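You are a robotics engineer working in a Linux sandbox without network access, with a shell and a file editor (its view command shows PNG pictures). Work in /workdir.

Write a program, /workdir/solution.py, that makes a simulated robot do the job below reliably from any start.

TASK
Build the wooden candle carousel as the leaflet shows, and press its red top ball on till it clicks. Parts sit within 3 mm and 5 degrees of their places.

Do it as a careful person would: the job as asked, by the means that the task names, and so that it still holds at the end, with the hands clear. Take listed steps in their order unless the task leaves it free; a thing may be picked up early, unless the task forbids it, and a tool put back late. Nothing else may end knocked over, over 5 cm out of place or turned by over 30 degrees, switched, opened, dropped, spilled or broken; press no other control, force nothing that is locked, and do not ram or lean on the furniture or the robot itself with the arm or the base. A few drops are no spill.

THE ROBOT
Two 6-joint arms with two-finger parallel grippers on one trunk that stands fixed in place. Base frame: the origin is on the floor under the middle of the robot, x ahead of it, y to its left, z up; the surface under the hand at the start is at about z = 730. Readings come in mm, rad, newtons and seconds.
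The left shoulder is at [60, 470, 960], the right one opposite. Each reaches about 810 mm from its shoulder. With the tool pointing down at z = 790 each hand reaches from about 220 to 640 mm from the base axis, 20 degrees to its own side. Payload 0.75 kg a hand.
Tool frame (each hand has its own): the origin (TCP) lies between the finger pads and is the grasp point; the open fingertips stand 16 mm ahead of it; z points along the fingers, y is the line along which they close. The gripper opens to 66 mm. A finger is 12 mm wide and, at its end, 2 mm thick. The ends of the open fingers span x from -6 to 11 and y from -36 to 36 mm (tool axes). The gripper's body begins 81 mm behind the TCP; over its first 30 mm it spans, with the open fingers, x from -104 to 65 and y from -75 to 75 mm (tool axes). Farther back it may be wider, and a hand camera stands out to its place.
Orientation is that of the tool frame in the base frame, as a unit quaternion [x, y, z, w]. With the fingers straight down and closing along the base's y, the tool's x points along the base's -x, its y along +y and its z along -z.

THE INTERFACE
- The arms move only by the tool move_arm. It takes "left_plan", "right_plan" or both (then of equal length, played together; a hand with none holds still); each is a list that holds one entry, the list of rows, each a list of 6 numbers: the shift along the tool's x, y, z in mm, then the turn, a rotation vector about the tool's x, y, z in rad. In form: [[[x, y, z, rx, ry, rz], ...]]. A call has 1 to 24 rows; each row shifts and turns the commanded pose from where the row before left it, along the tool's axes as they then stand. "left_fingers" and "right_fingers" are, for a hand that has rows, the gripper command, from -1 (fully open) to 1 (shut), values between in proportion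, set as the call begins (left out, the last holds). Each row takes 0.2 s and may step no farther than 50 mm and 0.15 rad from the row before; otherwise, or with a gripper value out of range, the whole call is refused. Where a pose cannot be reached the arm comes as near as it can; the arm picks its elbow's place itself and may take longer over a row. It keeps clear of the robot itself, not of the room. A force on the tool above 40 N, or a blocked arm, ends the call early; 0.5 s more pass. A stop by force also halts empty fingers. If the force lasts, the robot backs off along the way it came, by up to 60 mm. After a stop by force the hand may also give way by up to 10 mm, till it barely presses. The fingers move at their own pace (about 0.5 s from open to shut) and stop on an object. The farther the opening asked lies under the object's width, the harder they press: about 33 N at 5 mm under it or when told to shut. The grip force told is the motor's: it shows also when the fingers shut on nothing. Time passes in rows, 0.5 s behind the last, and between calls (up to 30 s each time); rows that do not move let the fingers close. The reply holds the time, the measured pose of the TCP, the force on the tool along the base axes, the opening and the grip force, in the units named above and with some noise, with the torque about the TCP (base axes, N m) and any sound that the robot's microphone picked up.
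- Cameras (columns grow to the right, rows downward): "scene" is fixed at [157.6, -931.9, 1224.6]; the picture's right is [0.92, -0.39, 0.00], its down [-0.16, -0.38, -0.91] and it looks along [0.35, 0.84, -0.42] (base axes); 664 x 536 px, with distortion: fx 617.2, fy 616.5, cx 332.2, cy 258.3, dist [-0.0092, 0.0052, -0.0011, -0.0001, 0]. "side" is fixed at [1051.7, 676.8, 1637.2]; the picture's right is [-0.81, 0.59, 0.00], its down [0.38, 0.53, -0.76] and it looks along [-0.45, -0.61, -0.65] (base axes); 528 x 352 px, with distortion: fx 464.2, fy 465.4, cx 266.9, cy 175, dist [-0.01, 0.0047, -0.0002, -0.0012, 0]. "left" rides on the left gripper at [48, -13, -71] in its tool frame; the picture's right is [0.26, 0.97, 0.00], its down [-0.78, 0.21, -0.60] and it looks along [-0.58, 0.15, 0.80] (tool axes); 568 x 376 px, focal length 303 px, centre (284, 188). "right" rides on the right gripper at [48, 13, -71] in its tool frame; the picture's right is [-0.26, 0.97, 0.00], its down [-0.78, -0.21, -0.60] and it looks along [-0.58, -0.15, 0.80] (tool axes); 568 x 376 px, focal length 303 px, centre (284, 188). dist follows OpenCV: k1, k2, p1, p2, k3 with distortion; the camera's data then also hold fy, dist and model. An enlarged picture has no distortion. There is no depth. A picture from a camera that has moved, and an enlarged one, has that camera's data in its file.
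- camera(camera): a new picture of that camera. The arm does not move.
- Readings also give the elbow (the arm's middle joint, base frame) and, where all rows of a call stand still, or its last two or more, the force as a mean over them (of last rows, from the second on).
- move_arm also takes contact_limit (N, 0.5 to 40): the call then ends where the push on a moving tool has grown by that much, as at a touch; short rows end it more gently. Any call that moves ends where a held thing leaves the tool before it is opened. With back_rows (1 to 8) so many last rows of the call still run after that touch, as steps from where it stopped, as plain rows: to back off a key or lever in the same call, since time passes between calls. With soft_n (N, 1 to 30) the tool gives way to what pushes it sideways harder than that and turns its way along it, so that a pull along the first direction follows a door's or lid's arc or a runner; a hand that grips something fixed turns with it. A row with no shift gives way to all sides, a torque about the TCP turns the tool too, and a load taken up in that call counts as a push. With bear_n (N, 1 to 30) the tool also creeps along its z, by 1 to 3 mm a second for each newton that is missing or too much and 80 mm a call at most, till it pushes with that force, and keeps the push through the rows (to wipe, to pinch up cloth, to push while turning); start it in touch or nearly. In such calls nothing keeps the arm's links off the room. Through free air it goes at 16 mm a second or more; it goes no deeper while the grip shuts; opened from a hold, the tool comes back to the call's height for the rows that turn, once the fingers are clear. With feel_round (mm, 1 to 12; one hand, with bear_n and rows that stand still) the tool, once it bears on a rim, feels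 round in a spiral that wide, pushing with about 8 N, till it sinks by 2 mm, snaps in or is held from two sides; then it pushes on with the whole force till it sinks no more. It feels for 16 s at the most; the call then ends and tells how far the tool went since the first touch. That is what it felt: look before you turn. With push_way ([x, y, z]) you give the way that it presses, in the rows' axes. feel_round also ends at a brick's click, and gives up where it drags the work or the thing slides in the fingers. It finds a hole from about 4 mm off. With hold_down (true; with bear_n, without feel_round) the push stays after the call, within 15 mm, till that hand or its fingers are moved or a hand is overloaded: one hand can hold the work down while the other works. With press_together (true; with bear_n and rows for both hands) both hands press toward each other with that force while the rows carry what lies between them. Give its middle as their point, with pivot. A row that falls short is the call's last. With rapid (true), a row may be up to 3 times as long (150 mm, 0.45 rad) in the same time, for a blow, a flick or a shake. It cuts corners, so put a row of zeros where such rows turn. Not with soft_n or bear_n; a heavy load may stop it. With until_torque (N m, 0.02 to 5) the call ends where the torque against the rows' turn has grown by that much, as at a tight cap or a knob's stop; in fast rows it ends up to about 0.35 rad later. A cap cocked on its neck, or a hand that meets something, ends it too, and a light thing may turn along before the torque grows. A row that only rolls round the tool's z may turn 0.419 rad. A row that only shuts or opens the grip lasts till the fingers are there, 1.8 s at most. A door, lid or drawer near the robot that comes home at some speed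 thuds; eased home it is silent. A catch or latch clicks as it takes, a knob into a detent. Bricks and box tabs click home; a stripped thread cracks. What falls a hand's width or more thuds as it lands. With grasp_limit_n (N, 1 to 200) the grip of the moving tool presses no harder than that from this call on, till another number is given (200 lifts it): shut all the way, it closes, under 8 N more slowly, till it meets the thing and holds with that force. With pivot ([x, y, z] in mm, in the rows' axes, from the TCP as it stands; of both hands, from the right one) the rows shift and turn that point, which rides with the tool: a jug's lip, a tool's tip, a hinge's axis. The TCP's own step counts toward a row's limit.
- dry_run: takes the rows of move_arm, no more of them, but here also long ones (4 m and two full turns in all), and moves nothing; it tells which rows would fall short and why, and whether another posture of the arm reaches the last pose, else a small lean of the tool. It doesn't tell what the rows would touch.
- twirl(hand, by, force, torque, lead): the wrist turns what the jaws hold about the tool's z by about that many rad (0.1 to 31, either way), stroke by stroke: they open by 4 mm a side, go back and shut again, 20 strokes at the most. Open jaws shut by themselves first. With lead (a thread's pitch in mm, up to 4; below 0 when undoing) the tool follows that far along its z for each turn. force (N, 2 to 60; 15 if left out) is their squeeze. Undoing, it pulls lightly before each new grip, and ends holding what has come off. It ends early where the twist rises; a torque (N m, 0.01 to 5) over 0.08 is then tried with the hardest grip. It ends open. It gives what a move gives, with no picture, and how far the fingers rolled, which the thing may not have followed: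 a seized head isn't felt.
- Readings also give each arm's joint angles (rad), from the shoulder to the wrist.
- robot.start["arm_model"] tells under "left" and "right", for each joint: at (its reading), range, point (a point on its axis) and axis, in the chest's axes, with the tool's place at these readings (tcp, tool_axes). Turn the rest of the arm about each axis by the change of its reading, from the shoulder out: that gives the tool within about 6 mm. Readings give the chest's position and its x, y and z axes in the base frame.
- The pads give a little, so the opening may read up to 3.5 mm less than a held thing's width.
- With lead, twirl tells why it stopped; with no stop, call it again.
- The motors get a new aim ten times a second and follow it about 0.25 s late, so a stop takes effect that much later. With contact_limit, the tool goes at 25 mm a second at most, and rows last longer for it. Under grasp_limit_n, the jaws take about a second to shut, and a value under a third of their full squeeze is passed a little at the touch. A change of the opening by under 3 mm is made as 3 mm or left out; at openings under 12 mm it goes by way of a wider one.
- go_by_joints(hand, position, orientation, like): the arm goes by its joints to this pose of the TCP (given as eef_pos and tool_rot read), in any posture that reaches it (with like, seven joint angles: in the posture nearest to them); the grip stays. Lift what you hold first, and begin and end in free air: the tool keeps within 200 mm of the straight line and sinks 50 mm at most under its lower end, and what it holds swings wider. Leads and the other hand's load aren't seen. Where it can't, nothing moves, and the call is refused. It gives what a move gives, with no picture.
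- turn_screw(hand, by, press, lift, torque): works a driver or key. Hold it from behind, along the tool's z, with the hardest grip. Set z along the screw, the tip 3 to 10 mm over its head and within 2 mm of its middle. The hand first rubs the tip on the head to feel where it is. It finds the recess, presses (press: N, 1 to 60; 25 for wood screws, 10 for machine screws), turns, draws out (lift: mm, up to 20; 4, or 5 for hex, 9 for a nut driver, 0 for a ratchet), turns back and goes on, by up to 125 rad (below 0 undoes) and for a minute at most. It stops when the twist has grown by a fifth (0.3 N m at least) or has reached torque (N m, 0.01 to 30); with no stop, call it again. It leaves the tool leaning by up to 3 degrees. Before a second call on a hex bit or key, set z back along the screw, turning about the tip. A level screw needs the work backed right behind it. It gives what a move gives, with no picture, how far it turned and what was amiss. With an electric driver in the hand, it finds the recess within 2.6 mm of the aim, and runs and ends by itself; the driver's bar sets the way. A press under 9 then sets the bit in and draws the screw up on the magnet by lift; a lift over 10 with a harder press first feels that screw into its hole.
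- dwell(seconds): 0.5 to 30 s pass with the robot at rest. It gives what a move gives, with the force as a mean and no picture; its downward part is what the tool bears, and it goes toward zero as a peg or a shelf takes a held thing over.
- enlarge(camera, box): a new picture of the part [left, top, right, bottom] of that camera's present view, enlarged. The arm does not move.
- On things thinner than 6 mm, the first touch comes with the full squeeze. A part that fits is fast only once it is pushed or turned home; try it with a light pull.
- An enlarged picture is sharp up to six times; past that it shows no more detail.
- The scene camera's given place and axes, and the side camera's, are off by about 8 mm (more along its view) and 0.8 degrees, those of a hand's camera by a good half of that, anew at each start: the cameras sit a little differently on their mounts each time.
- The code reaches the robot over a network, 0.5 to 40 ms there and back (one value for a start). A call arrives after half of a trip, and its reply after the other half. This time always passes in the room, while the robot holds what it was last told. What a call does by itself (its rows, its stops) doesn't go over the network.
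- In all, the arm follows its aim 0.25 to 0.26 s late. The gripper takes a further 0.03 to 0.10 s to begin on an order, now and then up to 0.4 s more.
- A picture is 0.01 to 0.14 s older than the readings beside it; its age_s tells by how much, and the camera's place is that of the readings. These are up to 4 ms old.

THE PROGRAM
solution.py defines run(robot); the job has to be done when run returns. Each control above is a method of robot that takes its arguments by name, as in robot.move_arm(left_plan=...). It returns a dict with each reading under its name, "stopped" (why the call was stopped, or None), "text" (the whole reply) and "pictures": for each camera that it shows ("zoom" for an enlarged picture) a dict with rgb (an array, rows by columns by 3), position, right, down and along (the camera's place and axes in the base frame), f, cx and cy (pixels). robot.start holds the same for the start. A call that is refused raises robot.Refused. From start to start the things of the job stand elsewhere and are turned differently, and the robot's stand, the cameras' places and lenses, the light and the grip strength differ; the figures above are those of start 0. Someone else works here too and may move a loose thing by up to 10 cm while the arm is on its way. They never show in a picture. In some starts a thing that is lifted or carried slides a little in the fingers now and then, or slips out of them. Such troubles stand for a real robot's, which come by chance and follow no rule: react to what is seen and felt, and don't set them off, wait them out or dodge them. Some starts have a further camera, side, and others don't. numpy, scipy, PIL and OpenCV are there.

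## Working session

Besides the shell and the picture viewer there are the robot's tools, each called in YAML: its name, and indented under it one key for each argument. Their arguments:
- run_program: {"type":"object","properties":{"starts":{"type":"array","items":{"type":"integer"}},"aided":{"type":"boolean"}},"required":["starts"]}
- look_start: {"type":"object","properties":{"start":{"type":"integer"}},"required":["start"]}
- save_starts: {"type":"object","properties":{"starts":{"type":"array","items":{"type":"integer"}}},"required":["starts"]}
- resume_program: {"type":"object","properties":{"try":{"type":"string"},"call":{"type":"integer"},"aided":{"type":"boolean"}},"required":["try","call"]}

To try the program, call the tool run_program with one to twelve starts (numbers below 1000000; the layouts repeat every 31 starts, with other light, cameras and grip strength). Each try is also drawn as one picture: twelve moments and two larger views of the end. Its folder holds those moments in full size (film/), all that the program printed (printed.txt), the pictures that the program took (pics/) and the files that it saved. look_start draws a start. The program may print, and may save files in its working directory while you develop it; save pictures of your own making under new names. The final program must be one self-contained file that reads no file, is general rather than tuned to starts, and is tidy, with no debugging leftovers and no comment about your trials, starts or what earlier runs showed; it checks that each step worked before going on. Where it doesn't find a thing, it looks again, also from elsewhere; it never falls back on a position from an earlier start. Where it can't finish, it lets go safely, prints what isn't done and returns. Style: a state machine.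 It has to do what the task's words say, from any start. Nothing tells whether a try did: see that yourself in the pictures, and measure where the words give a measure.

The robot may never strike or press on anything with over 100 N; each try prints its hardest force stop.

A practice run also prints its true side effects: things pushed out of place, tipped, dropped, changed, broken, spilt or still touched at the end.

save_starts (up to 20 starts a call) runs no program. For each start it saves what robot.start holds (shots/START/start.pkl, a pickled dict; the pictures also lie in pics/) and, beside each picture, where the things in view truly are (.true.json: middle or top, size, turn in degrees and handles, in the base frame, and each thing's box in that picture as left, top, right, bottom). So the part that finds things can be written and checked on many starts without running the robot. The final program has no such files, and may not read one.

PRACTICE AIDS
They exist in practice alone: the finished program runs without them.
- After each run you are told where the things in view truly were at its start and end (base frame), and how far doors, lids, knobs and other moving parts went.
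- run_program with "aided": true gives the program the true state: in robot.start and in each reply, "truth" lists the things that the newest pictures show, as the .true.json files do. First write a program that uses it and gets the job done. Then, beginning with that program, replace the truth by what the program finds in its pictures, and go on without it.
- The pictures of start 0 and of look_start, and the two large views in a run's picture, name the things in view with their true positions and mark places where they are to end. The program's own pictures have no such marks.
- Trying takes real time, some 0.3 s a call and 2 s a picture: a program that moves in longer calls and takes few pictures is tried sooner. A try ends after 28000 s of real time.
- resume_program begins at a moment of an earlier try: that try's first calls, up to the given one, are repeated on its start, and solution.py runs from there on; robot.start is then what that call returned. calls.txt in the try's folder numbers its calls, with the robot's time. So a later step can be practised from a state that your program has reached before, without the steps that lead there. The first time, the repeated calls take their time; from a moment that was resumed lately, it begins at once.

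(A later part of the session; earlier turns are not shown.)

```bash
cd /workdir && sed -n 450,900p solution.py
```

```text
# ---------------------------------------------------------------- vision

GONE, FOUND, SURE = 0.35, 0.5, 0.68      # shares of a thing's edges that the pictures bear out
RING = np.array([polar(1.02, a) for a in np.arange(14) * np.pi / 7])


class Body:
    """Something with a pose in the room: a part, a piece of furniture or a camera."""

    def __init__(self, name, shape, T):
        self.name, self.shape, self.T = name, shape, np.array(T)
        self.spread = None                             # covariance of the pose after the latest fit
        self.place = None                              # where a part is built in

    @property
    def p(self):
        return self.T[:3, 3]

    @property
    def up(self):
        return self.T[:3, 2]

    @property
    def middle(self):
        return self.p if self.shape is None else apply(self.T, self.shape.middle)


class Prior:
    """How far a body, and what rides on it, may lie from where it is now: spreads in mm and rad, about a point."""

    def __init__(self, body, shift, tilt, about=None, axes=np.eye(3), riders=()):
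        self.body, self.T, self.group = body, body.T.copy(), [body, *riders]
        self.about = np.array(body.middle if about is None else about)
        self.root = np.kron(np.eye(2), axes) * np.r_[shift * np.ones(3), tilt * np.ones(3)]

    def put(self, T):
        change = T @ inv(self.body.T)
        for body in self.group:
            body.T = tidy(change @ body.T)


def rises(v, low, high):
    return np.clip((v - low) / (high - low), 0, 1)


def suits(rgb, paint):
    """How well each colour suits a paint, from 0 to 1."""
    r, g, b = np.moveaxis(rgb, -1, 0) + 2.0
    top, gr, bg = np.maximum(np.maximum(r, g), b), g / r, b / g
    if paint == WOOD:
        return rises(top, 45, 75) * rises(gr, 0.55, 0.66) * rises(gr, 1.1, 1.02) * np.maximum(rises(bg, 0.95, 0.87), rises(g, 225, 245))
    if paint == PALE:
        return rises(r, 150, 190) * rises(b / r, 0.47, 0.55) * rises(b / r, 0.8, 0.72)
    if paint == BRASS:
        return rises(top, 25, 45) * rises(bg, 0.9, 0.75) * rises(gr, 0.35, 0.5)
    if paint == WHITE:
        return rises(top, 70, 110) * rises(b / r, 0.6, 0.72)
    if paint == BLACK:
        return rises(top, 105, 70) * rises(b / r, 0.5, 0.65) * rises(gr, 1.4, 1.25)
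    if paint == GREEN:
        return rises(gr, 1.1, 1.35) * rises(bg, 0.95, 0.82)
    if paint == RED:
        glare = rises(gr, 0.74, 0.66) * rises(bg, 0.88, 0.95)
        return np.maximum(rises(gr, 0.58, 0.47) * rises(bg, 0.62, 0.78), glare) * rises(r, 35, 55)
    return np.ones_like(top)


class View:
    """One picture, the camera (a Body: x right, y down, z ahead) that took it, and the spheres in its way."""

    def __init__(self, picture, camera, spheres=np.zeros((0, 4))):
        self.camera, self.f = camera, picture["f"]
        self.centre = np.array([picture["cx"], picture["cy"]]) - 0.5
        self.rgb = cv2.GaussianBlur(np.asarray(picture["rgb"], np.float32), (0, 0), 0.9)
        self.size = np.array(self.rgb.shape[1::-1])
        self._edge_distance, self._paint = None, {}
        self.screen = np.full(self.rgb.shape[:2], np.inf, np.float32)
        rays = spheres[:, :3] - camera.p
        far = np.linalg.norm(rays, axis=1)
        opening = np.arcsin(np.minimum((spheres[:, 3] + 1.2) / far, 1))
        for k in np.argsort(-far):
            if opening[k] < 1 and angle_between(rays[k], camera.up) + opening[k] < 1.5:
                rim = camera.p + apply(pose(R=swing(Z, rays[k])), RING * np.tan(opening[k]) + Z) * far[k]
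                cv2.fillConvexPoly(self.screen, self.project(rim)[0].round().astype(np.int32), float(rays[k] @ camera.up))

    def project(self, points):
        local = (points - self.camera.p) @ self.camera.T[:3, :3]
        depth = np.maximum(local[..., 2], 1.0)
        return self.centre + self.f * local[..., :2] / depth[..., None], depth

    def rays(self, uv):
        uv = (np.asarray(uv, float) - self.centre) / self.f
        return np.concatenate([uv, np.ones(uv.shape[:-1] + (1,))], -1) @ self.camera.T[:3, :3].T

    def on_level(self, uv, z):
        rays = self.rays(uv)
        return self.camera.p + rays * ((z - self.camera.p[2]) / rays[..., 2:])

    def covers(self, body):
        """Whether some of the body may lie in the picture."""
        uv, depth = self.project(body.middle)
        radius = body.shape.radius
        return depth < 2 * radius or np.all(abs(uv - self.size / 2) < self.size / 2 + 1.5 * self.f * radius / depth)

    def cell(self, uv, depth):
        """Row and column of each pixel, and whether a point at that depth can be seen there."""
        col, row = np.moveaxis(np.clip(uv + 0.5, 0, self.size - 1).astype(int), -1, 0)
        return row, col, np.all((uv > 2) & (uv < self.size - 3), -1) & (self.screen[row, col] > depth)

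    def paint(self, paint):
        if paint not in self._paint:
            self._paint[paint] = suits(self.rgb, paint)
        return self._paint[paint]

    def stands_out(self, middle):
        """How far each pixel's colour differs from that of the hand's width around it, at the distance of a point."""
        scale = np.linalg.norm(middle - self.camera.p) / self.f / 5
        small = cv2.resize(self.rgb, None, fx=scale, fy=scale, interpolation=cv2.INTER_AREA).astype(np.uint8)
        return rises(np.linalg.norm(self.rgb - cv2.resize(cv2.medianBlur(small, 15), tuple(self.size)), axis=2), 12, 35)

    def edge_distance(self):
        """For 8 directions, each pixel's distance from the nearest edge that faces that way."""
        if self._edge_distance is None:
            image = cv2.GaussianBlur(self.rgb, (0, 0), 1.0)
            gx, gy = cv2.Sobel(image, cv2.CV_32F, 1, 0), cv2.Sobel(image, cv2.CV_32F, 0, 1)
            best = np.argmax(gx * gx + gy * gy, 2)[..., None]
            gx, gy = np.take_along_axis(gx, best, 2)[..., 0], np.take_along_axis(gy, best, 2)[..., 0]
            edges = cv2.Canny(gx.astype(np.int16), gy.astype(np.int16), 11, 22, L2gradient=True) > 0
            way = np.arctan2(gy, gx)
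            self._edge_distance = np.array([
                cv2.distanceTransform((~(edges & (abs(wrap(way - k * np.pi / 8, np.pi)) < 0.33))).astype(np.uint8), cv2.DIST_L2, 3)
                for k in range(8)])
        return self._edge_distance


class Contour:
    """The edges of a body that a view should show, sampled about evenly."""

    def __init__(self, view, body, others=(), count=300):
        self.view, self.body = view, body
        eye = apply(inv(body.T), view.camera.p)
        local, tangent, length, paint, faint = body.shape.showing(eye)
        points = apply(body.T, local)
        uv, depth = view.project(points)
        run = (view.project(points + 0.01 * tangent @ body.T[:3, :3].T)[0] - uv) * 100
        length = length * np.linalg.norm(run, axis=1)
        keep = np.flatnonzero(view.cell(uv, depth)[2] & (depth > 20))
        spacing = max(4.0, length[keep].sum() / count / 1.5)
        keep = keep[np.diff(np.r_[0, np.floor(np.cumsum(length[keep]) / spacing)]) > 0]
        keep = keep[~body.shape.hides(eye, local[keep], -0.12)]
        for other in others:
            if other is not body and len(keep):
                back = inv(other.T)
                keep = keep[~other.shape.hides(apply(back, view.camera.p), apply(back, points[keep]), 0.6)]
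        self.local, self.depth, self.paint, self.faint = local[keep], depth[keep], paint[keep], faint[keep]
        self.normal = unit(run[keep]) @ [[0, 1], [-1, 0]]
        if GREEN in self.paint:                        # a tier hardly shows against the tier behind it
            beyond = view.camera.p + view.rays(uv[keep] + self.normal * view.f / self.depth[:, None]) * (self.depth[:, None] + 60)
            self.faint |= body.shape.hides(eye, apply(inv(body.T), beyond))
        self.span = np.maximum(length[keep], spacing)

    def __len__(self):
        return len(self.local)

    def scan(self, reach):
        """Looks along each normal for edges: the few best offsets from the present place, and their merits."""
        view = self.view
        self.origin = view.project(apply(self.body.T, self.local))[0]
        offsets = np.arange(-reach - 4, reach + 5)
        line = self.origin[:, None] + offsets[:, None] * self.normal[:, None]
        side = (self.normal @ [[0, 1], [-1, 0]])[:, None]
        strips = [cv2.remap(view.rgb, (line + k * side).astype(np.float32), None, cv2.INTER_LINEAR,
                            borderMode=cv2.BORDER_REPLICATE) for k in (-1.5, 0, 1.5)]
        strip = sum(strips) / 3
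        across = np.linalg.norm(strip[:, 2:] - strip[:, :-2], axis=2) / 2
        lengthwise = np.linalg.norm(strips[2] - strips[0], axis=2)[:, 1:-1] / 3
        before, here, after = across[:, 2:-4], across[:, 3:-3], across[:, 4:-2]
        row, col, seen = view.cell(line, self.depth[:, None])
        fits = np.empty(row.shape)
        for paint in np.unique(self.paint):
            fits[self.paint == paint] = suits(strip[self.paint == paint], paint)
        fits = np.maximum(fits[:, :-8], fits[:, 2:-6])
        merit = ((here > before) & (here >= after) & (here > 1.2)) * here / (here + 4.0)
        merit *= np.clip(1.6 - 2 * lengthwise[:, 3:-3] / (here + 0.5), 0, 1) * (0.1 + 0.9 * fits) * seen[:, 4:-4]
        offset = offsets[4:-4] + 0.5 * (before - after) / np.minimum(before - 2 * here + after, -1e-6)
        best = np.argsort(-merit, 1)[:, :4]
        self.merit = np.take_along_axis(merit, best, 1)
        self.offset = np.where(self.merit > 0, np.take_along_axis(offset, best, 1), 0)

    def match(self, spread):
        """For each sample its world point, the miss (px) of the likeliest edge, and that match's weight."""
        points = apply(self.body.T, self.local)
        moved = np.einsum("ij,ij->i", self.view.project(points)[0] - self.origin, self.normal)
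        miss = self.offset - moved[:, None]
        weight = self.merit / (1 + (miss / spread) ** 2) ** 2
        pick = np.arange(len(self)), np.argmax(self.merit / (1 + (miss / spread) ** 2), 1)
        return points, miss[pick], weight[pick]

    def slopes(self, points, about):
        """How each sample moves along its normal as the body is nudged about a point."""
        R, view = self.view.camera.T[:3, :3], self.view
        local = (points - view.camera.p) @ R
        lean = -np.einsum("ij,ij->i", self.normal, local[:, :2]) / local[:, 2]
        g = (np.c_[self.normal, lean] * (view.f / local[:, 2:])) @ R.T
        return np.c_[g, np.cross(points - about, g)]

    def agreement(self, within=1.6):
        """Length (px) of the clear edges that are found where they should be, and of all of them."""
        self.scan(4)
        found = ((abs(self.offset) < within) & (self.merit > 0.25)).any(1)
        span = self.span * np.where(self.faint, 0.3, 1)
        return np.array([span[found].sum(), span.sum()])

    def rate(self, poses, spread):
        """How well the picture suits the body at each of many poses near its present one, from 0 to 1."""
        view = self.view
        uv = view.project(apply(poses, self.local))[0]
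        way = np.round(np.arctan2(self.normal[:, 1], self.normal[:, 0]) * 8 / np.pi).astype(int) % 8
        row, col, seen = view.cell(uv, self.depth)
        near = 1 / (1 + (view.edge_distance()[way, row, col] / spread) ** 2)
        row, col, _ = view.cell(uv - 3 * self.normal, 0)
        for paint in np.unique(self.paint):
            own = self.paint == paint
            near[:, own] *= 0.2 + 0.8 * view.paint(paint)[row[:, own], col[:, own]]
        score = np.where(seen, near, 0.2)
        weight = np.where(self.faint, 0.4, 1)
        return score @ weight / weight.sum()


def contours(views, bodies, others, count=300):
    found = [Contour(view, body, others, count) for view in views for body in bodies if view.covers(body)]
    return [c for c in found if len(c) >= 6]


def refine(views, bodies, priors, others=(), reaches=(10, 5, 3)):
    """Moves the bodies and cameras that have priors until the edges of `bodies` match the pictures."""
    slot = {body: slice(6 * k, 6 * k + 6) for k, prior in enumerate(priors) for body in prior.group}
    info = np.eye(6 * len(priors))
    for reach in reaches:
        seen = contours(views, bodies, others)
        for contour in seen:
            contour.scan(reach)
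        for spread in np.geomspace(reach * 0.7, max(reach * 0.25, 0.7), 4):
            info, pull = np.zeros_like(info), np.zeros(len(info))
            for prior in priors:
                k, stiff = slot[prior.body], np.linalg.inv(prior.root @ prior.root.T)
                info[k, k] += stiff
                pull[k] -= stiff @ step_between(prior.T, prior.body.T, prior.about)
            pivots = {body: apply(p.body.T @ inv(p.T), p.about) for p in priors for body in p.group}
            for contour in seen:
                points, miss, weight = contour.match(spread)
                weight = weight * np.where(contour.faint, 0.4, 1) / (4.0 * (1 + spread / 2))
                J = np.zeros((len(miss), len(info)))
                for body, sign in ((contour.body, 1), (contour.view.camera, -1)):
                    if body in slot:
                        J[:, slot[body]] += sign * contour.slopes(points, pivots[body])
                info += J.T @ (J * weight[:, None])
                pull += J.T @ (weight * miss)
            step = np.linalg.solve(info, pull)
            for prior in priors:
                prior.put(nudged(prior.body.T, step[slot[prior.body]], pivots[prior.body]))
    spreads = np.linalg.inv(info)
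    for prior in priors:
        prior.body.spread = spreads[slot[prior.body], slot[prior.body]]


def agreement(views, bodies, others=()):
    """The share of the bodies' edges that the pictures bear out, and their length in px."""
    found, length = sum((c.agreement() for c in contours(views, bodies, others)), np.zeros(2))
    return found / max(length, 1.0), length


def hunt(views, bodies, prior, others=(), draws=1200):
    """Moves one body or camera to the best place within its prior, by drawing ever closer guesses."""
    rng = np.random.default_rng(0)
    prior.put(prior.T)
    seen = contours(views, bodies, others, 110)
    if not seen:
        return 0.0
    sway = max(np.sqrt(np.mean(np.sum((c.slopes(apply(c.body.T, c.local), prior.about) @ prior.root) ** 2, 1))) for c in seen)
    steps, width = rng.normal(size=(draws, 6)), 1.0
    while True:
        change = nudged(np.eye(4), steps @ prior.root.T, prior.about)
        if prior.body.shape is None:
            change = inv(change)
        spread = max(sway * width / 5, 2.0)
        score = sum(len(c) * c.rate(change @ c.body.T, spread) for c in seen) / sum(map(len, seen))
        order = np.argsort(0.003 * np.sum(steps ** 2, 1) - score)
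        if sway * width < 5:
            prior.put(nudged(prior.T, prior.root @ steps[order[0]], prior.about))
            return score[order[0]]
        width *= 0.45
        kept = steps[order[:16]]
        steps = np.vstack([kept, np.repeat(kept, draws // 40, 0) + width * rng.normal(size=(16 * (draws // 40), 6))])


def locate(view, marks, prior, others, trusted):
    """Fits a camera to the things that it should see. It searches, and ever wider, as long as they do not bear the fit out.

    A camera whose place is trusted is searched for widely only if many edges speak against that place."""
    fits, usual = [], prior.root
    for scale in (0, 1, 4):
        prior.root = usual * max(scale, 1)
        if scale:
            hunt([view], marks, prior, others, 800 * scale)
        refine([view], marks, [prior], others, (8, 4))
        share, length = agreement([view], marks, others)
        surprise = np.linalg.norm(np.linalg.solve(usual, step_between(prior.T, prior.body.T, prior.about)))
        fits.append(((share - GONE - 0.015 * surprise) * length - 25 * surprise, prior.body.T, usual * max(surprise / 3, 1)))
        if share > 0.72 or scale and trusted and (share > 0.6 or length < 800):
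            break
    _, prior.body.T, prior.root = max(fits, key=first)


# ---------------------------------------------------------------- the arms

SHOULDERS = {"left": np.array([60.0, 470, 960]), "right": np.array([60.0, -470, 960])}
TIP, PAD_X, OPEN = 16.0, 3.5, 66.0      # fingertips ahead of the TCP, their middle beside it, widest opening


def finger_section(depth):
    """A finger's extent at a depth behind its tip: along x, and outward from the tip's inner face."""
    return (np.interp(depth, [0, 66, 89], [-1.4, -28.5, -20]), np.interp(depth, [0, 48, 66, 89], [8.4, 18, 27.5, 20]),
            0.11 * depth, np.interp(depth, [0, 46, 76], [1.6, 23, 27.5]))


def finger_shape(side):
    """The front of a finger as its own camera sees it."""
    sections = [(depth, finger_section(depth)) for depth in (0, 40)]
    shape = Shape().solid([(x, side * y, 14.5 - depth) for depth, s in sections for x in s[:2] for y in s[2:]], BLACK)
    shape.edges = shape.edges[shape.edges[:, 2] > -24]
    shape.edges[:, 13] = OUTLINE
    return shape.done()


def hand_spheres():
    """Spheres (x, y, z, radius) that fill the shut hand, and the way each one moves as the fingers open."""
    rows = []
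    for depth in (1, 3.5, 6.5, 10, 14.5, 20, 27, 36, 48, 62, 78):
        x0, x1, y0, y1 = finger_section(depth)
        r = (y1 - y0) / 2
        for x in np.linspace(x0 + 0.8 * r, x1 - 0.8 * r, 4 if depth < 7 or depth > 50 else 3):
            rows += [(x, side * (y0 + r), TIP - depth, r, side) for side in (-1, 1)]
    rows += [(21, side * 24, -53, 6.5, side) for side in (-1, 1)]
    rows += [(x, y, -87, 16, 0) for x in (-8, 8) for y in np.linspace(-63, 63, 7)]
    rows += [(x, side * y, z, r, 0) for side in (-1, 1) for x, y, z, r in
             [(-26, 18, -100, 16), (22, 16, -96, 14), (52, 16, -86, 13), (-80, 8, -120, 21), (-97, 8, -110, 20)]]
    rows += [(-10, 0, -120, 30, 0), (-52, 0, -122, 20, 0), (0, 0, -160, 40, 0), (0, 0, -200, 40, 0)]
    return np.array(rows)


HAND_SPHERES = hand_spheres()
FOREARM_STOPS, UPPER_ARM_STOPS = np.linspace(0, 0.85, 7)[:, None], np.linspace(0, 0.8, 5)[:, None]
RADII = np.r_[HAND_SPHERES[:, 3], [36] * len(FOREARM_STOPS), [48] * len(UPPER_ARM_STOPS)]
STIFFNESS = np.array([100, 240, 280, 60, 190, 30])                # of the joints, in N m a rad
PLAY_OF_JOINTS = np.array([3.1, 12.3, 5.3, 3.4, 4.4, 4.5]) / 1000   # half of each one's dead band, unloaded
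JITTER = np.repeat([0.8, 0.0025], 3)                              # of the pose at which the motors aim
JOINT_SETS = np.column_stack(grid(*[[0, 1]] * 6))[1:]
LOCAL_SPREAD = np.array([0.9, 0.9, 0.9, 0.003, 0.003, 0.003])    # what the calibration leaves unexplained


def hand_points(width):
    return HAND_SPHERES[:, :3] + np.outer(HAND_SPHERES[:, 4], Y) * width / 2


def picture_pose(picture):
    R = Rotation.from_matrix(np.c_[picture["right"], picture["down"], picture["along"]]).as_matrix()
    return pose(picture["position"], R)


class Setback(Exception):
    """A step did not go as planned."""


class Blocked(Setback):
    """There is no way to a posture."""


class Stopped(Setback):
    """A move ended early."""

    def __init__(self, why, arm=None):
        super().__init__(why)
        self.arm = arm


class Arm:
    """One arm: where its hand truly is, and moves that allow for the friction in its joints."""

    # Calibration: joint offsets, the shift and turn of the arm's root, and those of the hand on the wrist.
    SPREAD = np.r_[[0.02, 0.015, 0.015, 0.06, 0.03, 0.035], [15, 15, 4], [0.008] * 3, [1.0] * 3, [0.008] * 3]
    # Servo: the shift and turn of the true command from the one reckoned, and each joint's play and bias.
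    SERVO_SPREAD = np.r_[[3] * 3, [0.006] * 3, [0.001, 0.003, 0.002, 0.001, 0.001, 0.001], [0.0005, 0.003, 0.002, 0.002, 0.002, 0.001]]

    def __init__(self, robot, hand, sounds):
        self.robot, self.hand, self.shoulder, self.sounds = robot, hand, SHOULDERS[hand], sounds
        self.errors, self.doubt = np.zeros(18), np.diag(self.SPREAD ** 2)
        self.outlooks = []                             # postures from which it has looked over the table
        self.touch_up = np.eye(4)                      # what the latest pictures added to the calibration
        self.read(robot.start)
        self.way = np.zeros(6)                         # which way each joint is being driven
        self.play, self.bias, self.servo_doubt = PLAY_OF_JOINTS.copy(), np.zeros(6), np.diag(self.SERVO_SPREAD ** 2)
        self.command = self.q + 0.8 * self.lead(self.q, 0)
        self.mount = inv(forward(self.shoulder, self.q)) @ picture_pose(robot.start["pictures"][hand])
        self.hold = None                               # how it holds a part
        self.trail = np.array([self.q])                # the postures of its latest move

    @property
    def held(self):
        return self.hold and self.hold.part

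    @property
    def grip(self):
        """The held part's pose in the tool's frame."""
        return inv(self.hold.T)

    def read(self, reply):
        """Takes the joint angles from a reply, sharpened by the finer reading of the tool's pose."""
        q = np.delete(reply[self.hand + "_joint angles"], 2) * MIRROR[self.hand]
        T = pose(reply[self.hand + "_eef_pos"], Rotation.from_quat(reply[self.hand + "_tool_rot"]).as_matrix())
        weight = 1 / np.repeat([0.08, 0.0007], 3)
        A = np.vstack([jacobian(self.shoulder, q) * weight[:, None], np.eye(6) / 0.0006])
        miss = step_between(forward(self.shoulder, q), T, T[:3, 3]) * weight
        self.q = q + np.linalg.lstsq(A, np.r_[miss, np.zeros(6)], rcond=None)[0]
        self.width = reply[self.hand + "_width"]
        self.sounds += re.findall(r"\b(click|snap|pop)\b", " ".join(re.findall(r"heard:.*", reply["text"])))

    # ---- where the hand is

    def model(self, q, errors):
        flange = nudged(forward(self.shoulder, q + errors[..., :6]), errors[..., 6:12], self.shoulder)
        return flange @ pose(errors[..., 12:15], turn(errors[..., 15:]))

    def slopes(self, q, about):
        """How the tool's pose, taken about a point, changes with each calibration value."""
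        varied = self.model(q, self.errors + 1e-5 * np.eye(18))
        return step_between(self.model(q, self.errors), varied, about).T / 1e-5

    @property
    def tool(self):
        return self.touch_up @ self.model(self.q, self.errors)

    def solve(self, T):
        """The joint readings at which the tool has these poses."""
        wrist = pose(self.errors[12:15], turn(self.errors[15:]))
        root = self.touch_up @ nudged(np.eye(4), self.errors[6:12], self.shoulder)
        return inverse(self.shoulder, inv(root) @ T @ inv(wrist)) - self.errors[:6]

    def strain(self, q):
        """How awkward postures are: 0 when easy, about 1 for each joint near its limit, infinite beyond."""
        wrist_out = UPPER_ARM * np.sin(q[..., 1:2] + UPPER_BEND) + FOREARM * np.sin(q[..., 1:2] + q[..., 2:3])
```

```bash
cd /workdir && sed -n 901,1400p solution.py
```

```text
        room = np.concatenate([np.minimum(q - Q_MIN, Q_MAX - q) / [0.3, 0.2, 0.6, 0.5, 0.4, 0.5], wrist_out / 100 - 1.1], -1)
        with np.errstate(invalid="ignore"):
            cost = np.maximum(1 - room, 0) ** 2 @ [2, 2, 8, 2, 2, 2, 2] + 0.03 * q[..., 3] ** 2 + 0.01 * q[..., 5] ** 2
            return np.where(np.all(room > 0.08, -1), cost, np.inf)

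    def points(self, q, width):
        """The centres of the spheres that fill the arm, in one posture or many."""
        _, joints, _ = chain(self.shoulder, q + self.errors[:6])
        root, elbow, wrist = (joints[..., k:k + 1, :] + self.errors[6:9] for k in (0, 2, 3))
        hand = apply(self.touch_up @ self.model(q, self.errors), hand_points(width))
        return np.concatenate([hand, elbow + FOREARM_STOPS * (wrist - elbow), root + UPPER_ARM_STOPS * (elbow - root)], -2)

    def spheres(self):
        return np.c_[self.points(self.q, self.width), RADII]

    def camera(self):
        """The prior on the pose of the hand's camera."""
        body, about = Body(self.hand, None, self.tool @ self.mount), self.tool[:3, 3]
        J = self.slopes(self.q, about)
        prior = Prior(body, 0, 0, about)
        prior.root = np.linalg.cholesky(J @ self.doubt @ J.T + np.diag(LOCAL_SPREAD ** 2))
        return prior

    def sighted(self, prior):
        """Takes the camera's fitted pose as true for the moves that follow, and betters the calibration by it."""
        camera, before = prior.body, self.errors
        J = self.slopes(self.q, prior.about)
        miss = step_between(self.model(self.q, self.errors) @ self.mount, camera.T, prior.about)
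        surprise = miss @ np.linalg.solve(J @ self.doubt @ J.T + np.diag(LOCAL_SPREAD ** 2), miss)
        self.doubt = self.doubt * np.clip(surprise / 25, 1, 4)
        expected = J @ self.doubt @ J.T + np.diag(LOCAL_SPREAD ** 2)
        gain = self.doubt @ J.T @ np.linalg.inv(expected)
        for _ in range(3):
            miss = step_between(self.model(self.q, self.errors) @ self.mount, camera.T, prior.about)
            self.errors = before + gain @ (miss + J @ (self.errors - before))
        self.doubt = self.doubt - gain @ (expected - camera.spread) @ gain.T + np.diag((0.015 * self.SPREAD) ** 2)
        self.touch_up = camera.T @ inv(self.model(self.q, self.errors) @ self.mount)

    # ---- moves

    def lead(self, q, way):
        """How far the command must lie from each joint to drive it this way, or with 0 to leave it at rest."""
        T, points, axes = chain(self.shoulder, q)
        weights = [(7.8, (points[1] + points[2]) / 2, 2), (6.9, (points[2] + points[3]) / 2, 3), (2.9, points[3], 4),
                   (7.4, apply(T, [-15, 0, -115]), 6)]
        load = sum(w * np.cross(axes, points - p)[:, 2] * (np.arange(6) < n) for w, p, n in weights) / 1000
        return way * (self.play + abs(load) * [0, 0.001, 0.0007, 0, 0, 0]) - load * [0, 0.0031, 0.0013, 0.011, 0.0035, 0] + self.bias

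    def learn(self, driven):
        """Betters the servo's values by where the driven joints have come to."""
        J = jacobian(self.shoulder, self.command)
        to_joints = np.linalg.inv(J)
        about_shoulder = np.eye(6)
        about_shoulder[:3, 3:] = np.cross(np.eye(3), forward(self.shoulder, self.command)[:3, 3] - self.shoulder).T
        H = np.c_[to_joints @ about_shoulder, -np.diag(self.way), -np.eye(6)]
        noise = (to_joints * JITTER ** 2) @ to_joints.T + 1e-6 * np.eye(6)
        miss = (self.q + self.lead(self.q, self.way) - self.command)[driven]
        expected = (H @ self.servo_doubt @ H.T + noise)[np.ix_(driven, driven)]
        if miss @ np.linalg.solve(expected, miss) < 60:
            gain = self.servo_doubt @ H[driven].T @ np.linalg.inv(expected)
            change = gain @ miss
            self.command, self.play, self.bias = self.command + H[:, :6] @ change[:6], self.play + change[6:12], self.bias + change[12:]
            self.servo_doubt = self.servo_doubt - gain @ expected @ gain.T
        self.servo_doubt += np.diag((0.05 * self.SERVO_SPREAD) ** 2)

    def send(self, commands, **options):
        """Takes the command through these joint angles, one row each."""
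        for k in range(0, len(commands), 24):
            batch = commands[k:k + 24]
            poses = forward(self.shoulder, np.vstack([self.command, batch]))
            steps = inv(poses[:-1]) @ poses[1:]
            rows = np.c_[steps[:, :3, 3], rotvec(steps[:, :3, :3])]
            reply = self.robot.move_arm(**{self.hand + "_plan": [rows.tolist()]}, **options)
            self.read(reply)
            self.command = batch[-1].copy()
            if reply["stopped"] or "out of reach" in reply["text"]:
                self.command, self.servo_doubt = self.q.copy(), np.diag((2 * self.SERVO_SPREAD) ** 2)
                raise Stopped(f"the {self.hand} arm stopped: {reply['stopped'] or 'out of reach'}", self)

    def follow(self, path, pace=44.0, free=True, **options):
        """Moves the joints from where they are through the given readings, at most `pace` mm a row."""
        path = np.vstack([self.q, path])
        poses = forward(self.shoulder, path)
        between = step_between(poses[:-1], poses[1:], poses[:-1, :3, 3])
        effort = np.max([np.linalg.norm(between[:, :3], axis=1) / pace, np.linalg.norm(between[:, 3:], axis=1) / 0.11,
                         abs(np.diff(path, axis=0)).max(1) / 0.14], 0)
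        along = np.r_[0, np.cumsum(effort + 1e-9)]
        stops = np.linspace(0, along[-1], int(along[-1]) + 2)
        path = np.column_stack([np.interp(stops, along, joint) for joint in path.T])
        steps = np.diff(path, axis=0)
        ways = np.sign(steps) * (abs(steps) > 0.0004 / len(steps))
        leads = np.array([self.lead(q, way) for q, way in zip(path[1:], ways)])
        slack = leads[0] - (self.command - self.q)
        commands = np.vstack([self.command + 0.8 * slack, path[1:] + leads])[int(len(steps) == 1):]
        self.trail, self.way = path, ways[-1]
        self.send(self.within_rows(commands), **options)
        driven = self.way * (path[-1] - path[max(len(path) - 4, 0)]) > 0.0025
        if free and driven.any():
            self.learn(driven)

    def retreat(self):
        """Goes back a little along a move that ended early."""
        reached = np.argmin(np.linalg.norm(self.trail - self.q, axis=1))
        self.follow(self.trail[[max(reached - 1, 0), max(reached - 2, 0)]], 12.0, False)

    def within_rows(self, commands):
        """The same commands, with any step that is too long for a row split up."""
        commands = np.vstack([self.command, commands])
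        poses = forward(self.shoulder, commands)
        steps = step_between(poses[:-1], poses[1:], poses[:-1, :3, 3])
        counts = np.maximum(np.linalg.norm(steps[:, :3], axis=1) / 49, np.linalg.norm(steps[:, 3:], axis=1) / 0.147)
        return np.vstack([np.linspace(a, b, int(n) + 2)[1:] for a, b, n in zip(commands, commands[1:], counts)])

    def line(self, start, goal):
        """Joint readings along the straight way between two poses of the tool."""
        step = step_between(start, goal, start[:3, 3])
        count = int(np.linalg.norm(step * [1, 1, 1, 100, 100, 100]) / 6) + 2
        return self.solve(nudged(start, np.linspace(0, 1, count)[1:, None] * step, start[:3, 3]))

    def glide(self, goal, pace=12.0, **options):
        """Moves the tool straight to a pose nearby."""
        path = self.line(self.tool, goal)
        if not np.all((path > Q_MIN - 0.04) & (path < Q_MAX + 0.04)) or abs(np.diff(np.vstack([self.q, path]), axis=0)).max() > 0.5:
            raise Blocked(f"the {self.hand} arm cannot reach there")
        self.follow(path, pace, **options)

    def withdraw(self, goal, pace):
        """Glides to a pose nearby, or else goes as near to it as the joints allow."""
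        try:
            self.glide(goal, pace)
        except Blocked:
            self.edge(goal, apply(goal, TIP * Z), False)

    def edge(self, goal, point, free=True):
        """One short move toward a pose, true at a point that rides with the tool.

        Only those joints are driven that do more good than their jitter does harm; friction holds the rest."""
        here, weight = apply(self.tool @ inv(goal), point), np.array([1, 1, 0.6, 45, 45, 45])
        J = self.slopes(self.q, here)[:, :6] * weight[:, None] * JOINT_SETS[:, None]
        low, high = np.clip(Q_MIN - self.q, -0.2, 0), np.clip(Q_MAX - self.q, 0, 0.2)
        miss, steps, cure = step_between(self.tool, goal, here) * weight, 0, np.linalg.pinv(J, 1e-3)
        for _ in range(2):
            steps = np.clip(steps + (cure @ miss[..., None])[..., 0], low, high)
            miss = step_between(self.touch_up @ self.model(self.q + steps, self.errors), goal, point) * weight
        jitter = np.sum((J @ np.linalg.inv(jacobian(self.shoulder, self.q)) * JITTER) ** 2, (1, 2))
        doubt = np.sum(np.sum(J ** 2, 1) * (self.play * np.where(steps * self.way > 0, 0.1, 0.3)) ** 2, 1)
        best = np.argmin(np.sum(miss ** 2, 1) + 0.6 * jitter + doubt + 0.03 * JOINT_SETS.sum(1))
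        self.follow([self.q + steps[best]], 8.0, free)

    def reach(self, goal, point, within):
        """Glides to a pose, and edges on while a point that rides with the tool misses its place."""
        self.glide(goal, 8.0)
        for _ in range(3):
            if np.linalg.norm(apply(self.tool @ inv(goal), point) - point) > within:
                self.edge(goal, point)

    def lean(self, q, force, point):
        """How far the command must lie beyond the joints for the hand to bear on a point with a force (N)."""
        torque = np.cross(point - forward(self.shoulder, q)[:3, 3], force)
        return jacobian(self.shoulder, q).T @ np.r_[force, torque] / 1000 / STIFFNESS

    def push(self, force, point, start=None):
        """Leans on a point with a force for a moment, as from a given pose close by or else from where it is."""
        q = self.q if start is None else self.solve(start)
        lean = q - self.q + self.lean(q, force, point + forward(self.shoulder, self.q)[:3, 3] - self.tool[:3, 3])
        pressed = self.q + self.lead(self.q, np.clip(lean / 0.004, -1, 1)) + lean
        self.trail = np.array([self.q])
        self.send(self.within_rows(np.vstack([np.linspace(self.command, pressed, 5), pressed, pressed])))
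        self.send(self.within_rows(np.linspace(pressed, self.q + self.lead(self.q, 0), 3)))

    def fingers(self, width, rows=1):
        """Sets the opening while the arm stands still; 0 shuts the fingers on what is between them."""
        self.send(np.tile(self.command, (rows, 1)), **self.opening(width))

    def opening(self, width):
        return {self.hand + "_fingers": float(np.clip(1 - 2 * width / OPEN, -1, 1))}


# ---------------------------------------------------------------- free space

REST = np.array([0.0, -0.55, 1.65, 0.0, 1.5, 0.0])
ROBOT_STAND = np.column_stack(grid(np.arange(0, 161, 20), np.arange(-600, 601, 20), [790, 835]))
# Far from the fingertips the hand's place is less sure, so a gap there counts for less.
SURENESS = 1 / (1 + np.r_[np.linalg.norm(HAND_SPHERES[:, :3] - TIP * Z, axis=1), [250] * (len(RADII) - len(HAND_SPHERES))] / 100)


class Space:
    """The room as it stands, for one arm to move in."""

    def __init__(self, room, arm, without=(), mind_other_arm=True):
        self.room, self.arm = room, arm
        other = room.other(arm)
        bodies = [b for b in room.bodies() if b is not arm.held and b not in without]
        self.cloud = cKDTree(np.vstack([apply(b.T, b.shape.skin) for b in bodies] + [ROBOT_STAND]))
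        self.spheres = other.spheres() if mind_other_arm else np.c_[other.points(REST, OPEN), RADII]

    def gaps(self, points, radii):
        """How far spheres lie from the things, the table and the other arm."""
        flat, radii = points.reshape(-1, 3), np.broadcast_to(radii, points.shape[:-1]).ravel()
        gap = np.minimum(self.cloud.query(flat, distance_upper_bound=90)[0], flat[:, 2] + 1 - self.room.floor(flat, radii))
        near = cdist(flat, self.spheres[-16:, :3]).min(1) < 260
        if near.any():
            gap[near] = np.minimum(gap[near], (cdist(flat[near], self.spheres[:, :3]) - self.spheres[:, 3]).min(1))
        return (gap - radii).reshape(points.shape[:-1])

    def clearance(self, q, width, load=None):
        """The least gap (mm) round the arm, and round the points of a load in its tool's frame, in each posture."""
        points = self.arm.points(q, width)
        gap = (self.gaps(points, RADII) * SURENESS).min(-1)
        bracket, forearm = points[..., len(HAND_SPHERES) - 14:len(HAND_SPHERES) - 4, None, :], points[..., None, -9:-5, :]
        gap = np.minimum(gap, np.linalg.norm(bracket - forearm, axis=-1).min((-1, -2)) - 48)
        if load is not None:
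            gap = np.minimum(gap, self.gaps(apply(self.arm.touch_up @ self.arm.model(q, self.arm.errors), load), 2.0).min(-1))
        return gap

    def route(self, goal, width, margin, widening):
        """Postures that lead from the arm's present one to the goal with a margin (mm), or None.

        From an end that is tighter than the margin, the gap has to widen at least at the given rate."""
        arm = self.arm
        load = None if arm.held is None else apply(arm.grip, arm.held.shape.skin[::4])
        nodes = [arm.q, goal, REST]
        for q in (arm.q, goal, (arm.q + goal) / 2):
            T = arm.model(q, arm.errors)
            nodes += [q + lift * np.array([0, -1, bend, 0, 0, 0]) for lift in (0.15, 0.35, 0.6) for bend in (0, 1)]
            nodes += [arm.solve(shifted(T, d)) for d in (50 * Z, 110 * Z, -60 * T[:3, 2], 60 * (Z - T[:3, 2]))]
        nodes = np.array(nodes[:2] + [q for q in nodes[2:] if np.isfinite(arm.strain(q))])
        gaps = self.clearance(nodes, width, load)
        keep = (gaps > margin) | (np.arange(len(nodes)) < 2)
        nodes, needs = nodes[keep], np.minimum(gaps[keep] - 1.0, margin)
        places = arm.model(nodes, arm.errors)[:, :3, 3]
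        lengths = np.maximum(cdist(places, places), 300 * cdist(nodes, nodes, "chebyshev")) + 25
        clear = set()
        while True:
            total, previous = dijkstra(lengths, indices=0, return_predecessors=True)
            if np.isinf(total[1]):
                return None
            chain_back = [1]
            while chain_back[-1]:
                chain_back.append(previous[chain_back[-1]])
            for a, b in zip(chain_back[1:], chain_back):
                share, gain = np.linspace(0, 1, int(lengths[a, b] / 10)), widening * lengths[a, b]
                need = np.minimum(np.minimum(needs[a] + share * gain, needs[b] + (1 - share) * gain), margin)
                if (a, b) not in clear and np.any(self.clearance(nodes[a] + np.outer(share, nodes[b] - nodes[a]), width, load) < need):
                    lengths[a, b] = lengths[b, a] = np.inf
                    break
                clear.add((a, b))
            else:
                stops = nodes[chain_back[::-1]]
                return np.vstack([np.linspace(a, b, 12)[1:] for a, b in zip(stops, stops[1:])])


# ---------------------------------------------------------------- the room

FINGERS = {side: finger_shape(side) for side in (-1, 1)}
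FURNITURE = {"stand tray": (-20, -252, 0), "rack tray": (-20, 252, 0), "leaflet": (172, 191, 0)}   # beside the base
TRAYS = ("stand tray", "rack tray")
SIGHT = unit([0, -0.27, 1])          # the direction in a hand's camera that the fingers leave free
FLAT = np.array([1, 1, 1e-3])        # spreads of a thing that stands on the table: shifts, and turns
UPRIGHT = np.array([1e-4, 1e-4, 1])
WAYS = [(12, 0.1, 44.0), (6, 0.1, 36.0), (5, 0.01, 18.0)]     # to travel: margin, widening and pace
ROTORS = {"turntable": 120 * DEG, "hub": 60 * DEG}      # what spins, and the turn that repeats it


class Room:
    """What is known of the things and the cameras, and the looking that keeps it up to date."""

    def __init__(self, robot):
        self.robot, self.sounds = robot, []
        self.arms = [Arm(robot, hand, self.sounds) for hand in HANDS]
        self.lenses = robot.start["pictures"]
        self.fixed, self.base, self.furniture, self.parts = [], None, {}, []

    @property
    def clicked(self):
        """Whether the ball was heard to click on, and not to pop off since."""
        return bool(self.sounds) and self.sounds[-1] != "pop"

    def other(self, arm):
        return self.arms[1 - self.arms.index(arm)]

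    def bodies(self):
        """Everything known, with what is held placed by its hand."""
        for arm in self.arms:
            if arm.held is not None:
                arm.held.T = arm.tool @ arm.grip
        return [self.base, *self.furniture.values(), *self.parts]

    def built(self, kind):
        """The built-in things of a kind."""
        return [self.base] if kind == "base" else [part for part in self.parts if part.name == kind and part.place]

    def riders(self, host):
        """The built-in parts that move with a thing."""
        direct = [part for part in self.parts if part.place and part.place.host == host.name]
        return direct + [rider for part in direct for rider in self.riders(part)]

    def fast_on(self, host):
        """The built-in parts that cannot turn apart from a thing."""
        return [part for part in self.parts if part.place and part.place.host == host.name and part.name not in ROTORS]

    def lying_on(self, tray):
        """The loose parts on a tray."""
        return [part for part in self.parts if not part.place and all(part is not arm.held for arm in self.arms)
                and np.all(abs(apply(inv(tray.T), part.middle))[:2] < [150, 130])]

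    def spin(self, rotor, angle):
        """Notes that a rotor has turned."""
        Prior(rotor, 0, 0, riders=self.riders(rotor)).put(nudged(rotor.T, np.r_[0, 0, 0, angle * Z], rotor.p))

    def askew(self, rotor):
        """How far a rotor is turned from how the leaflet shows it."""
        return wrap(heading(inv(self.base.T) @ rotor.T) - ROTORS[rotor.name] / 2, ROTORS[rotor.name])

    def seat(self, place):
        """The pose of a part in this place."""
        return self.built(place.host)[0].T @ place.T

    def upright_seat(self, place, height=0.0):
        """The pose of a part at a height over its place, upright even while what bears it rocks."""
        seat = self.seat(place) @ pose(height * Z)
        return pose(seat[:3, 3], swing(seat[:3, 2], Z) @ seat[:3, :3])

    def seated(self, part):
        """The pose of a built-in part if it sat true in its place, turned as it is."""
        seat = self.seat(part.place)
        return seat @ spin(heading(inv(seat) @ part.T))

    def leeway(self, rotor, rocking, turning, without=None):
        """How far a rotor may have stirred on its seat, with what sits fast on it. The frame holds the turntable upright."""
        steadied = rotor.name == "turntable" and self.built("frame")
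        rocking = 0.003 if steadied else rocking
        prior = Prior(rotor, 0.5 + 10 * rocking, [rocking, rocking, turning], rotor.p, riders=[p for p in self.fast_on(rotor) if p is not without])
        prior.T = self.seated(rotor) if steadied else pose(self.seat(rotor.place)[:3, 3], rotor.T[:3, :3])
        return prior

    def sits(self, part, place):
        """Whether a part sits in a place. A vane droops in its slot, and the hub rocks under the vanes."""
        local = inv(self.seat(place)) @ part.T
        lean = {"vane": 7.5, "hub": 5.5}.get(part.name, 4.0) * DEG
        return np.linalg.norm(local[:3, 3]) < 2.6 and angle_between(local[:3, 2], Z) < lean

    def take_stock(self):
        """Tells anew, from their poses, which parts sit in their places."""
        for part in self.parts:
            part.place = None
        for place in PLACES:
            for part in self.parts:
                if part.name == place.kind and self.built(place.host) and self.sits(part, place):
                    part.place = place
                    break

    def open_places(self):
        return [place for place in PLACES if all(part.place is not place for part in self.parts)]

    def racked(self, part):
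        """Whether a part is a vane that stands in its rack."""
        tray, holders = HOLDERS["vane"]
        apart = np.linalg.norm((self.furniture[tray].T @ np.array(holders))[:, :3, 3] - part.p, axis=1)
        return part.name == "vane" and part.up[2] > 0.98 and apart.min() < 5

    def floor(self, points, margin=0.0):
        """The height of the table or the tray under each point."""
        height = np.full(len(points), TABLE)
        for name in TRAYS:
            local = abs(apply(inv(self.furniture[name].T), points))
            height[np.maximum(local[:, 0] - 150, local[:, 1] - 130) < margin + 1] += TRAY_TOP
        height[np.linalg.norm((points - self.base.p)[:, :2], axis=1) < 90] += BASE_TOP
        return height

    def travel(self, arm, goal, width=None, alone=False, ways=WAYS):
        """Takes an arm to a posture by the widest way that is free. If it is to be alone there, the other arm makes room."""
        other, opening = self.other(arm), max(arm.width, width or 0)
        if not np.all(np.isfinite(goal)):
            raise Blocked(f"the {arm.hand} arm cannot reach there")
        if alone and (cdist(arm.points(goal, OPEN), other.points(other.q, OPEN)) - RADII - RADII[:, None]).min() < 45:
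            self.travel(other, REST)
        arm.touch_up = np.eye(4)
        for margin, widening, pace in ways:
            path = Space(self, arm).route(goal, opening, margin, widening)
            if path is not None:
                return arm.follow(path, min(pace, 32.0) if arm.hold else pace, **({} if width is None else arm.opening(width)))
            if alone and abs(other.q - REST).max() > 0.1:
                self.travel(other, REST)
        raise Blocked(f"no free way for the {arm.hand} arm")

    def come_clear(self, arm):
        """Frees a hand that has stopped close to something: an empty one opens and backs off, a full one rises."""
        if arm.hold is None and Space(self, arm).clearance(arm.q, arm.width) < 4:
            arm.fingers(min(arm.width + 12, OPEN), 3)
            arm.withdraw(arm.tool @ pose(-30 * Z), 8.0)
        for _ in range(3):
            if arm.hold and Space(self, arm).clearance(arm.q, arm.width, apply(arm.grip, arm.held.shape.skin)) < 3:
                arm.withdraw(shifted(arm.tool, 20 * Z), 5.0)

    def keep_still(self):
        """Reads the arms anew till they have come to rest, which may be some time after a move."""
        for _ in range(5):
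            before, reply = [arm.tool[:3, 3] for arm in self.arms], self.robot.dwell(seconds=0.5)
            for arm in self.arms:
                arm.read(reply)
            if all(np.linalg.norm(arm.tool[:3, 3] - at) < 0.8 for arm, at in zip(self.arms, before)):
                break

    # ---- pictures

    def shoot(self, camera, middle=None, radius=None):
        """A view from a camera: all that it sees, or enlarged round a point."""
        lens = self.lenses[camera.name]
        at = half = np.array(lens["rgb"].shape[1::-1]) / 2
        if middle is not None:
            local = apply(inv(camera.T), middle)
            whole, half = 2 * half, half * np.clip(lens["f"] * radius / local[2] / half[1], 1 / 6, 1)
            at = np.clip([lens["cx"], lens["cy"]] + lens["f"] * local[:2] / local[2], half, whole - half)
        box = np.r_[at - half, at + half].round().astype(int).tolist()
        picture = self.robot.enlarge(camera=camera.name, box=box)["pictures"]["zoom"]
        return View(picture, camera, np.vstack([arm.spheres() for arm in self.arms]))

    def framed(self, camera, point):
        lens, local = self.lenses[camera.name], apply(inv(camera.T), point)
        return np.all(abs(lens["f"] * local[:2]) < np.multiply([lens["cx"], lens["cy"]], local[2]))

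    def in_sight(self, eye, points, spheres, bodies):
        """The share of the points that no sphere and no body hides from an eye."""
        rays, to = points - eye, spheres[:, :3] - eye
        along = np.clip(rays @ to.T / np.sum(rays ** 2, 1)[:, None], 0, 1)
        apart = np.linalg.norm(along[..., None] * rays[:, None] - to, axis=2) - spheres[:, 3]
        hidden = (apart[:, np.linalg.norm(to, axis=1) > 25] < 1).any(1)
        for body in bodies:
            back = inv(body.T)
            hidden |= body.shape.hides(apply(back, eye), apply(back, points), 1.0)
        return 1 - hidden.mean()

    def fixed_views(self, middle, radius, points, without=()):
        """Enlarged views, and priors, from those fixed cameras that can see enough of the points."""
        spheres = np.vstack([arm.spheres() for arm in self.arms])
        bodies = [b for b in self.bodies() if b not in without]
        views, priors = [], []
        for fixed in self.fixed:
            if self.framed(fixed, middle) and self.in_sight(fixed.p, points, spheres, bodies) > 0.4:
                camera = Body(fixed.name, None, fixed.T)
                views.append(self.shoot(camera, middle, radius))
                priors.append(Prior(camera, 0.4, 0.002, self.base.p))
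        return views, priors

    def viewpoints(self, arm, target, distances, elevations):
        """Postures in which the arm's camera looks at a target; with the eye's place and the strain of each."""
        distance, elevation, azimuth, roll = grid(distances, np.multiply(elevations, DEG), np.arange(24) * 15 * DEG, np.arange(8) * 45 * DEG)
        eyes = target + polar(distance * np.cos(elevation), azimuth, distance * np.sin(elevation))
        R = axis_turn(2, azimuth) @ axis_turn(1, -np.pi / 2 - elevation) @ axis_turn(2, roll) @ swing(SIGHT, Z)
        q = arm.solve(pose(eyes, R) @ inv(arm.mount))
        strain = arm.strain(q)
        keep = np.isfinite(strain)
        return q[keep], eyes[keep], strain[keep]

    # ---- getting to know the room

    def find_mount(self, arm):
        """Finds where a hand's camera sits, from the outlines of the fingers."""
        camera = Body(arm.hand, None, arm.mount)
        prior = Prior(camera, 4.5, 0.008)
        for width in (OPEN, 24, OPEN):
            if abs(arm.width - width) > 2:
                arm.fingers(width, 3)
            view = View(self.robot.camera(camera=arm.hand)["pictures"][arm.hand], camera)
            fingers = [Body("finger", shape, pose(side * arm.width / 2 * Y)) for side, shape in FINGERS.items()]
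            if camera.spread is None:
                hunt([view], fingers, prior, fingers, 3000)
            refine([view], fingers, [prior], fingers, (10, 6, 3))
            prior = Prior(camera, 0, 0)
            prior.root = np.linalg.cholesky(camera.spread * 2)
        arm.mount = camera.T
        return agreement([view], fingers, fingers)[0]

    def find_base(self, camera):
        """Finds the base, the trays and the leaflet with a fixed camera, and tells how well they agree."""
        guess = np.array([480, -70, TABLE])
        self.base = Body("base", SHAPES["base"], pose(guess))
        self.furniture = {name: Body(name, SHAPES[name], pose(guess + at)) for name, at in FURNITURE.items()}
        bodies, given = self.bodies(), camera.T.copy()
        wide = self.shoot(camera)
        hunt([wide], bodies, Prior(camera, [70, 90, 4], [0.005, 0.005, 0.04], guess), draws=8000)
        hunt([wide], [self.base], Prior(camera, [10, 10, 2], [0.003, 0.003, 0.03], guess))
        fit = self.place_camera(camera)
        step, about = step_between(camera.T, given, camera.p) * [1, 1, 0, 0, 0, 1], camera.p
        for body in [camera] + bodies:
            body.T = nudged(body.T, step, about)
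        return fit

    def place_camera(self, camera):
        """Fits a fixed camera to the base, and tells how well it agrees."""
        close, bodies = self.shoot(camera, self.base.middle, 125), self.bodies()
        for shift, tilt in (([12, 12, 45], 0.016), ([2, 2, 25], 0.016)):
            prior = Prior(camera, shift, tilt, self.base.p, camera.T[:3, :3])
            hunt([close], [self.base], prior, bodies, 4000)
            refine([close], [self.base], [prior], bodies, (10, 5, 3))
        return agreement([close], [self.base], bodies)[0]

    def follow(self, body, riders, enough):
        """Finds the base or a tray again, with what it bears, if too few of their edges show where they were.
```

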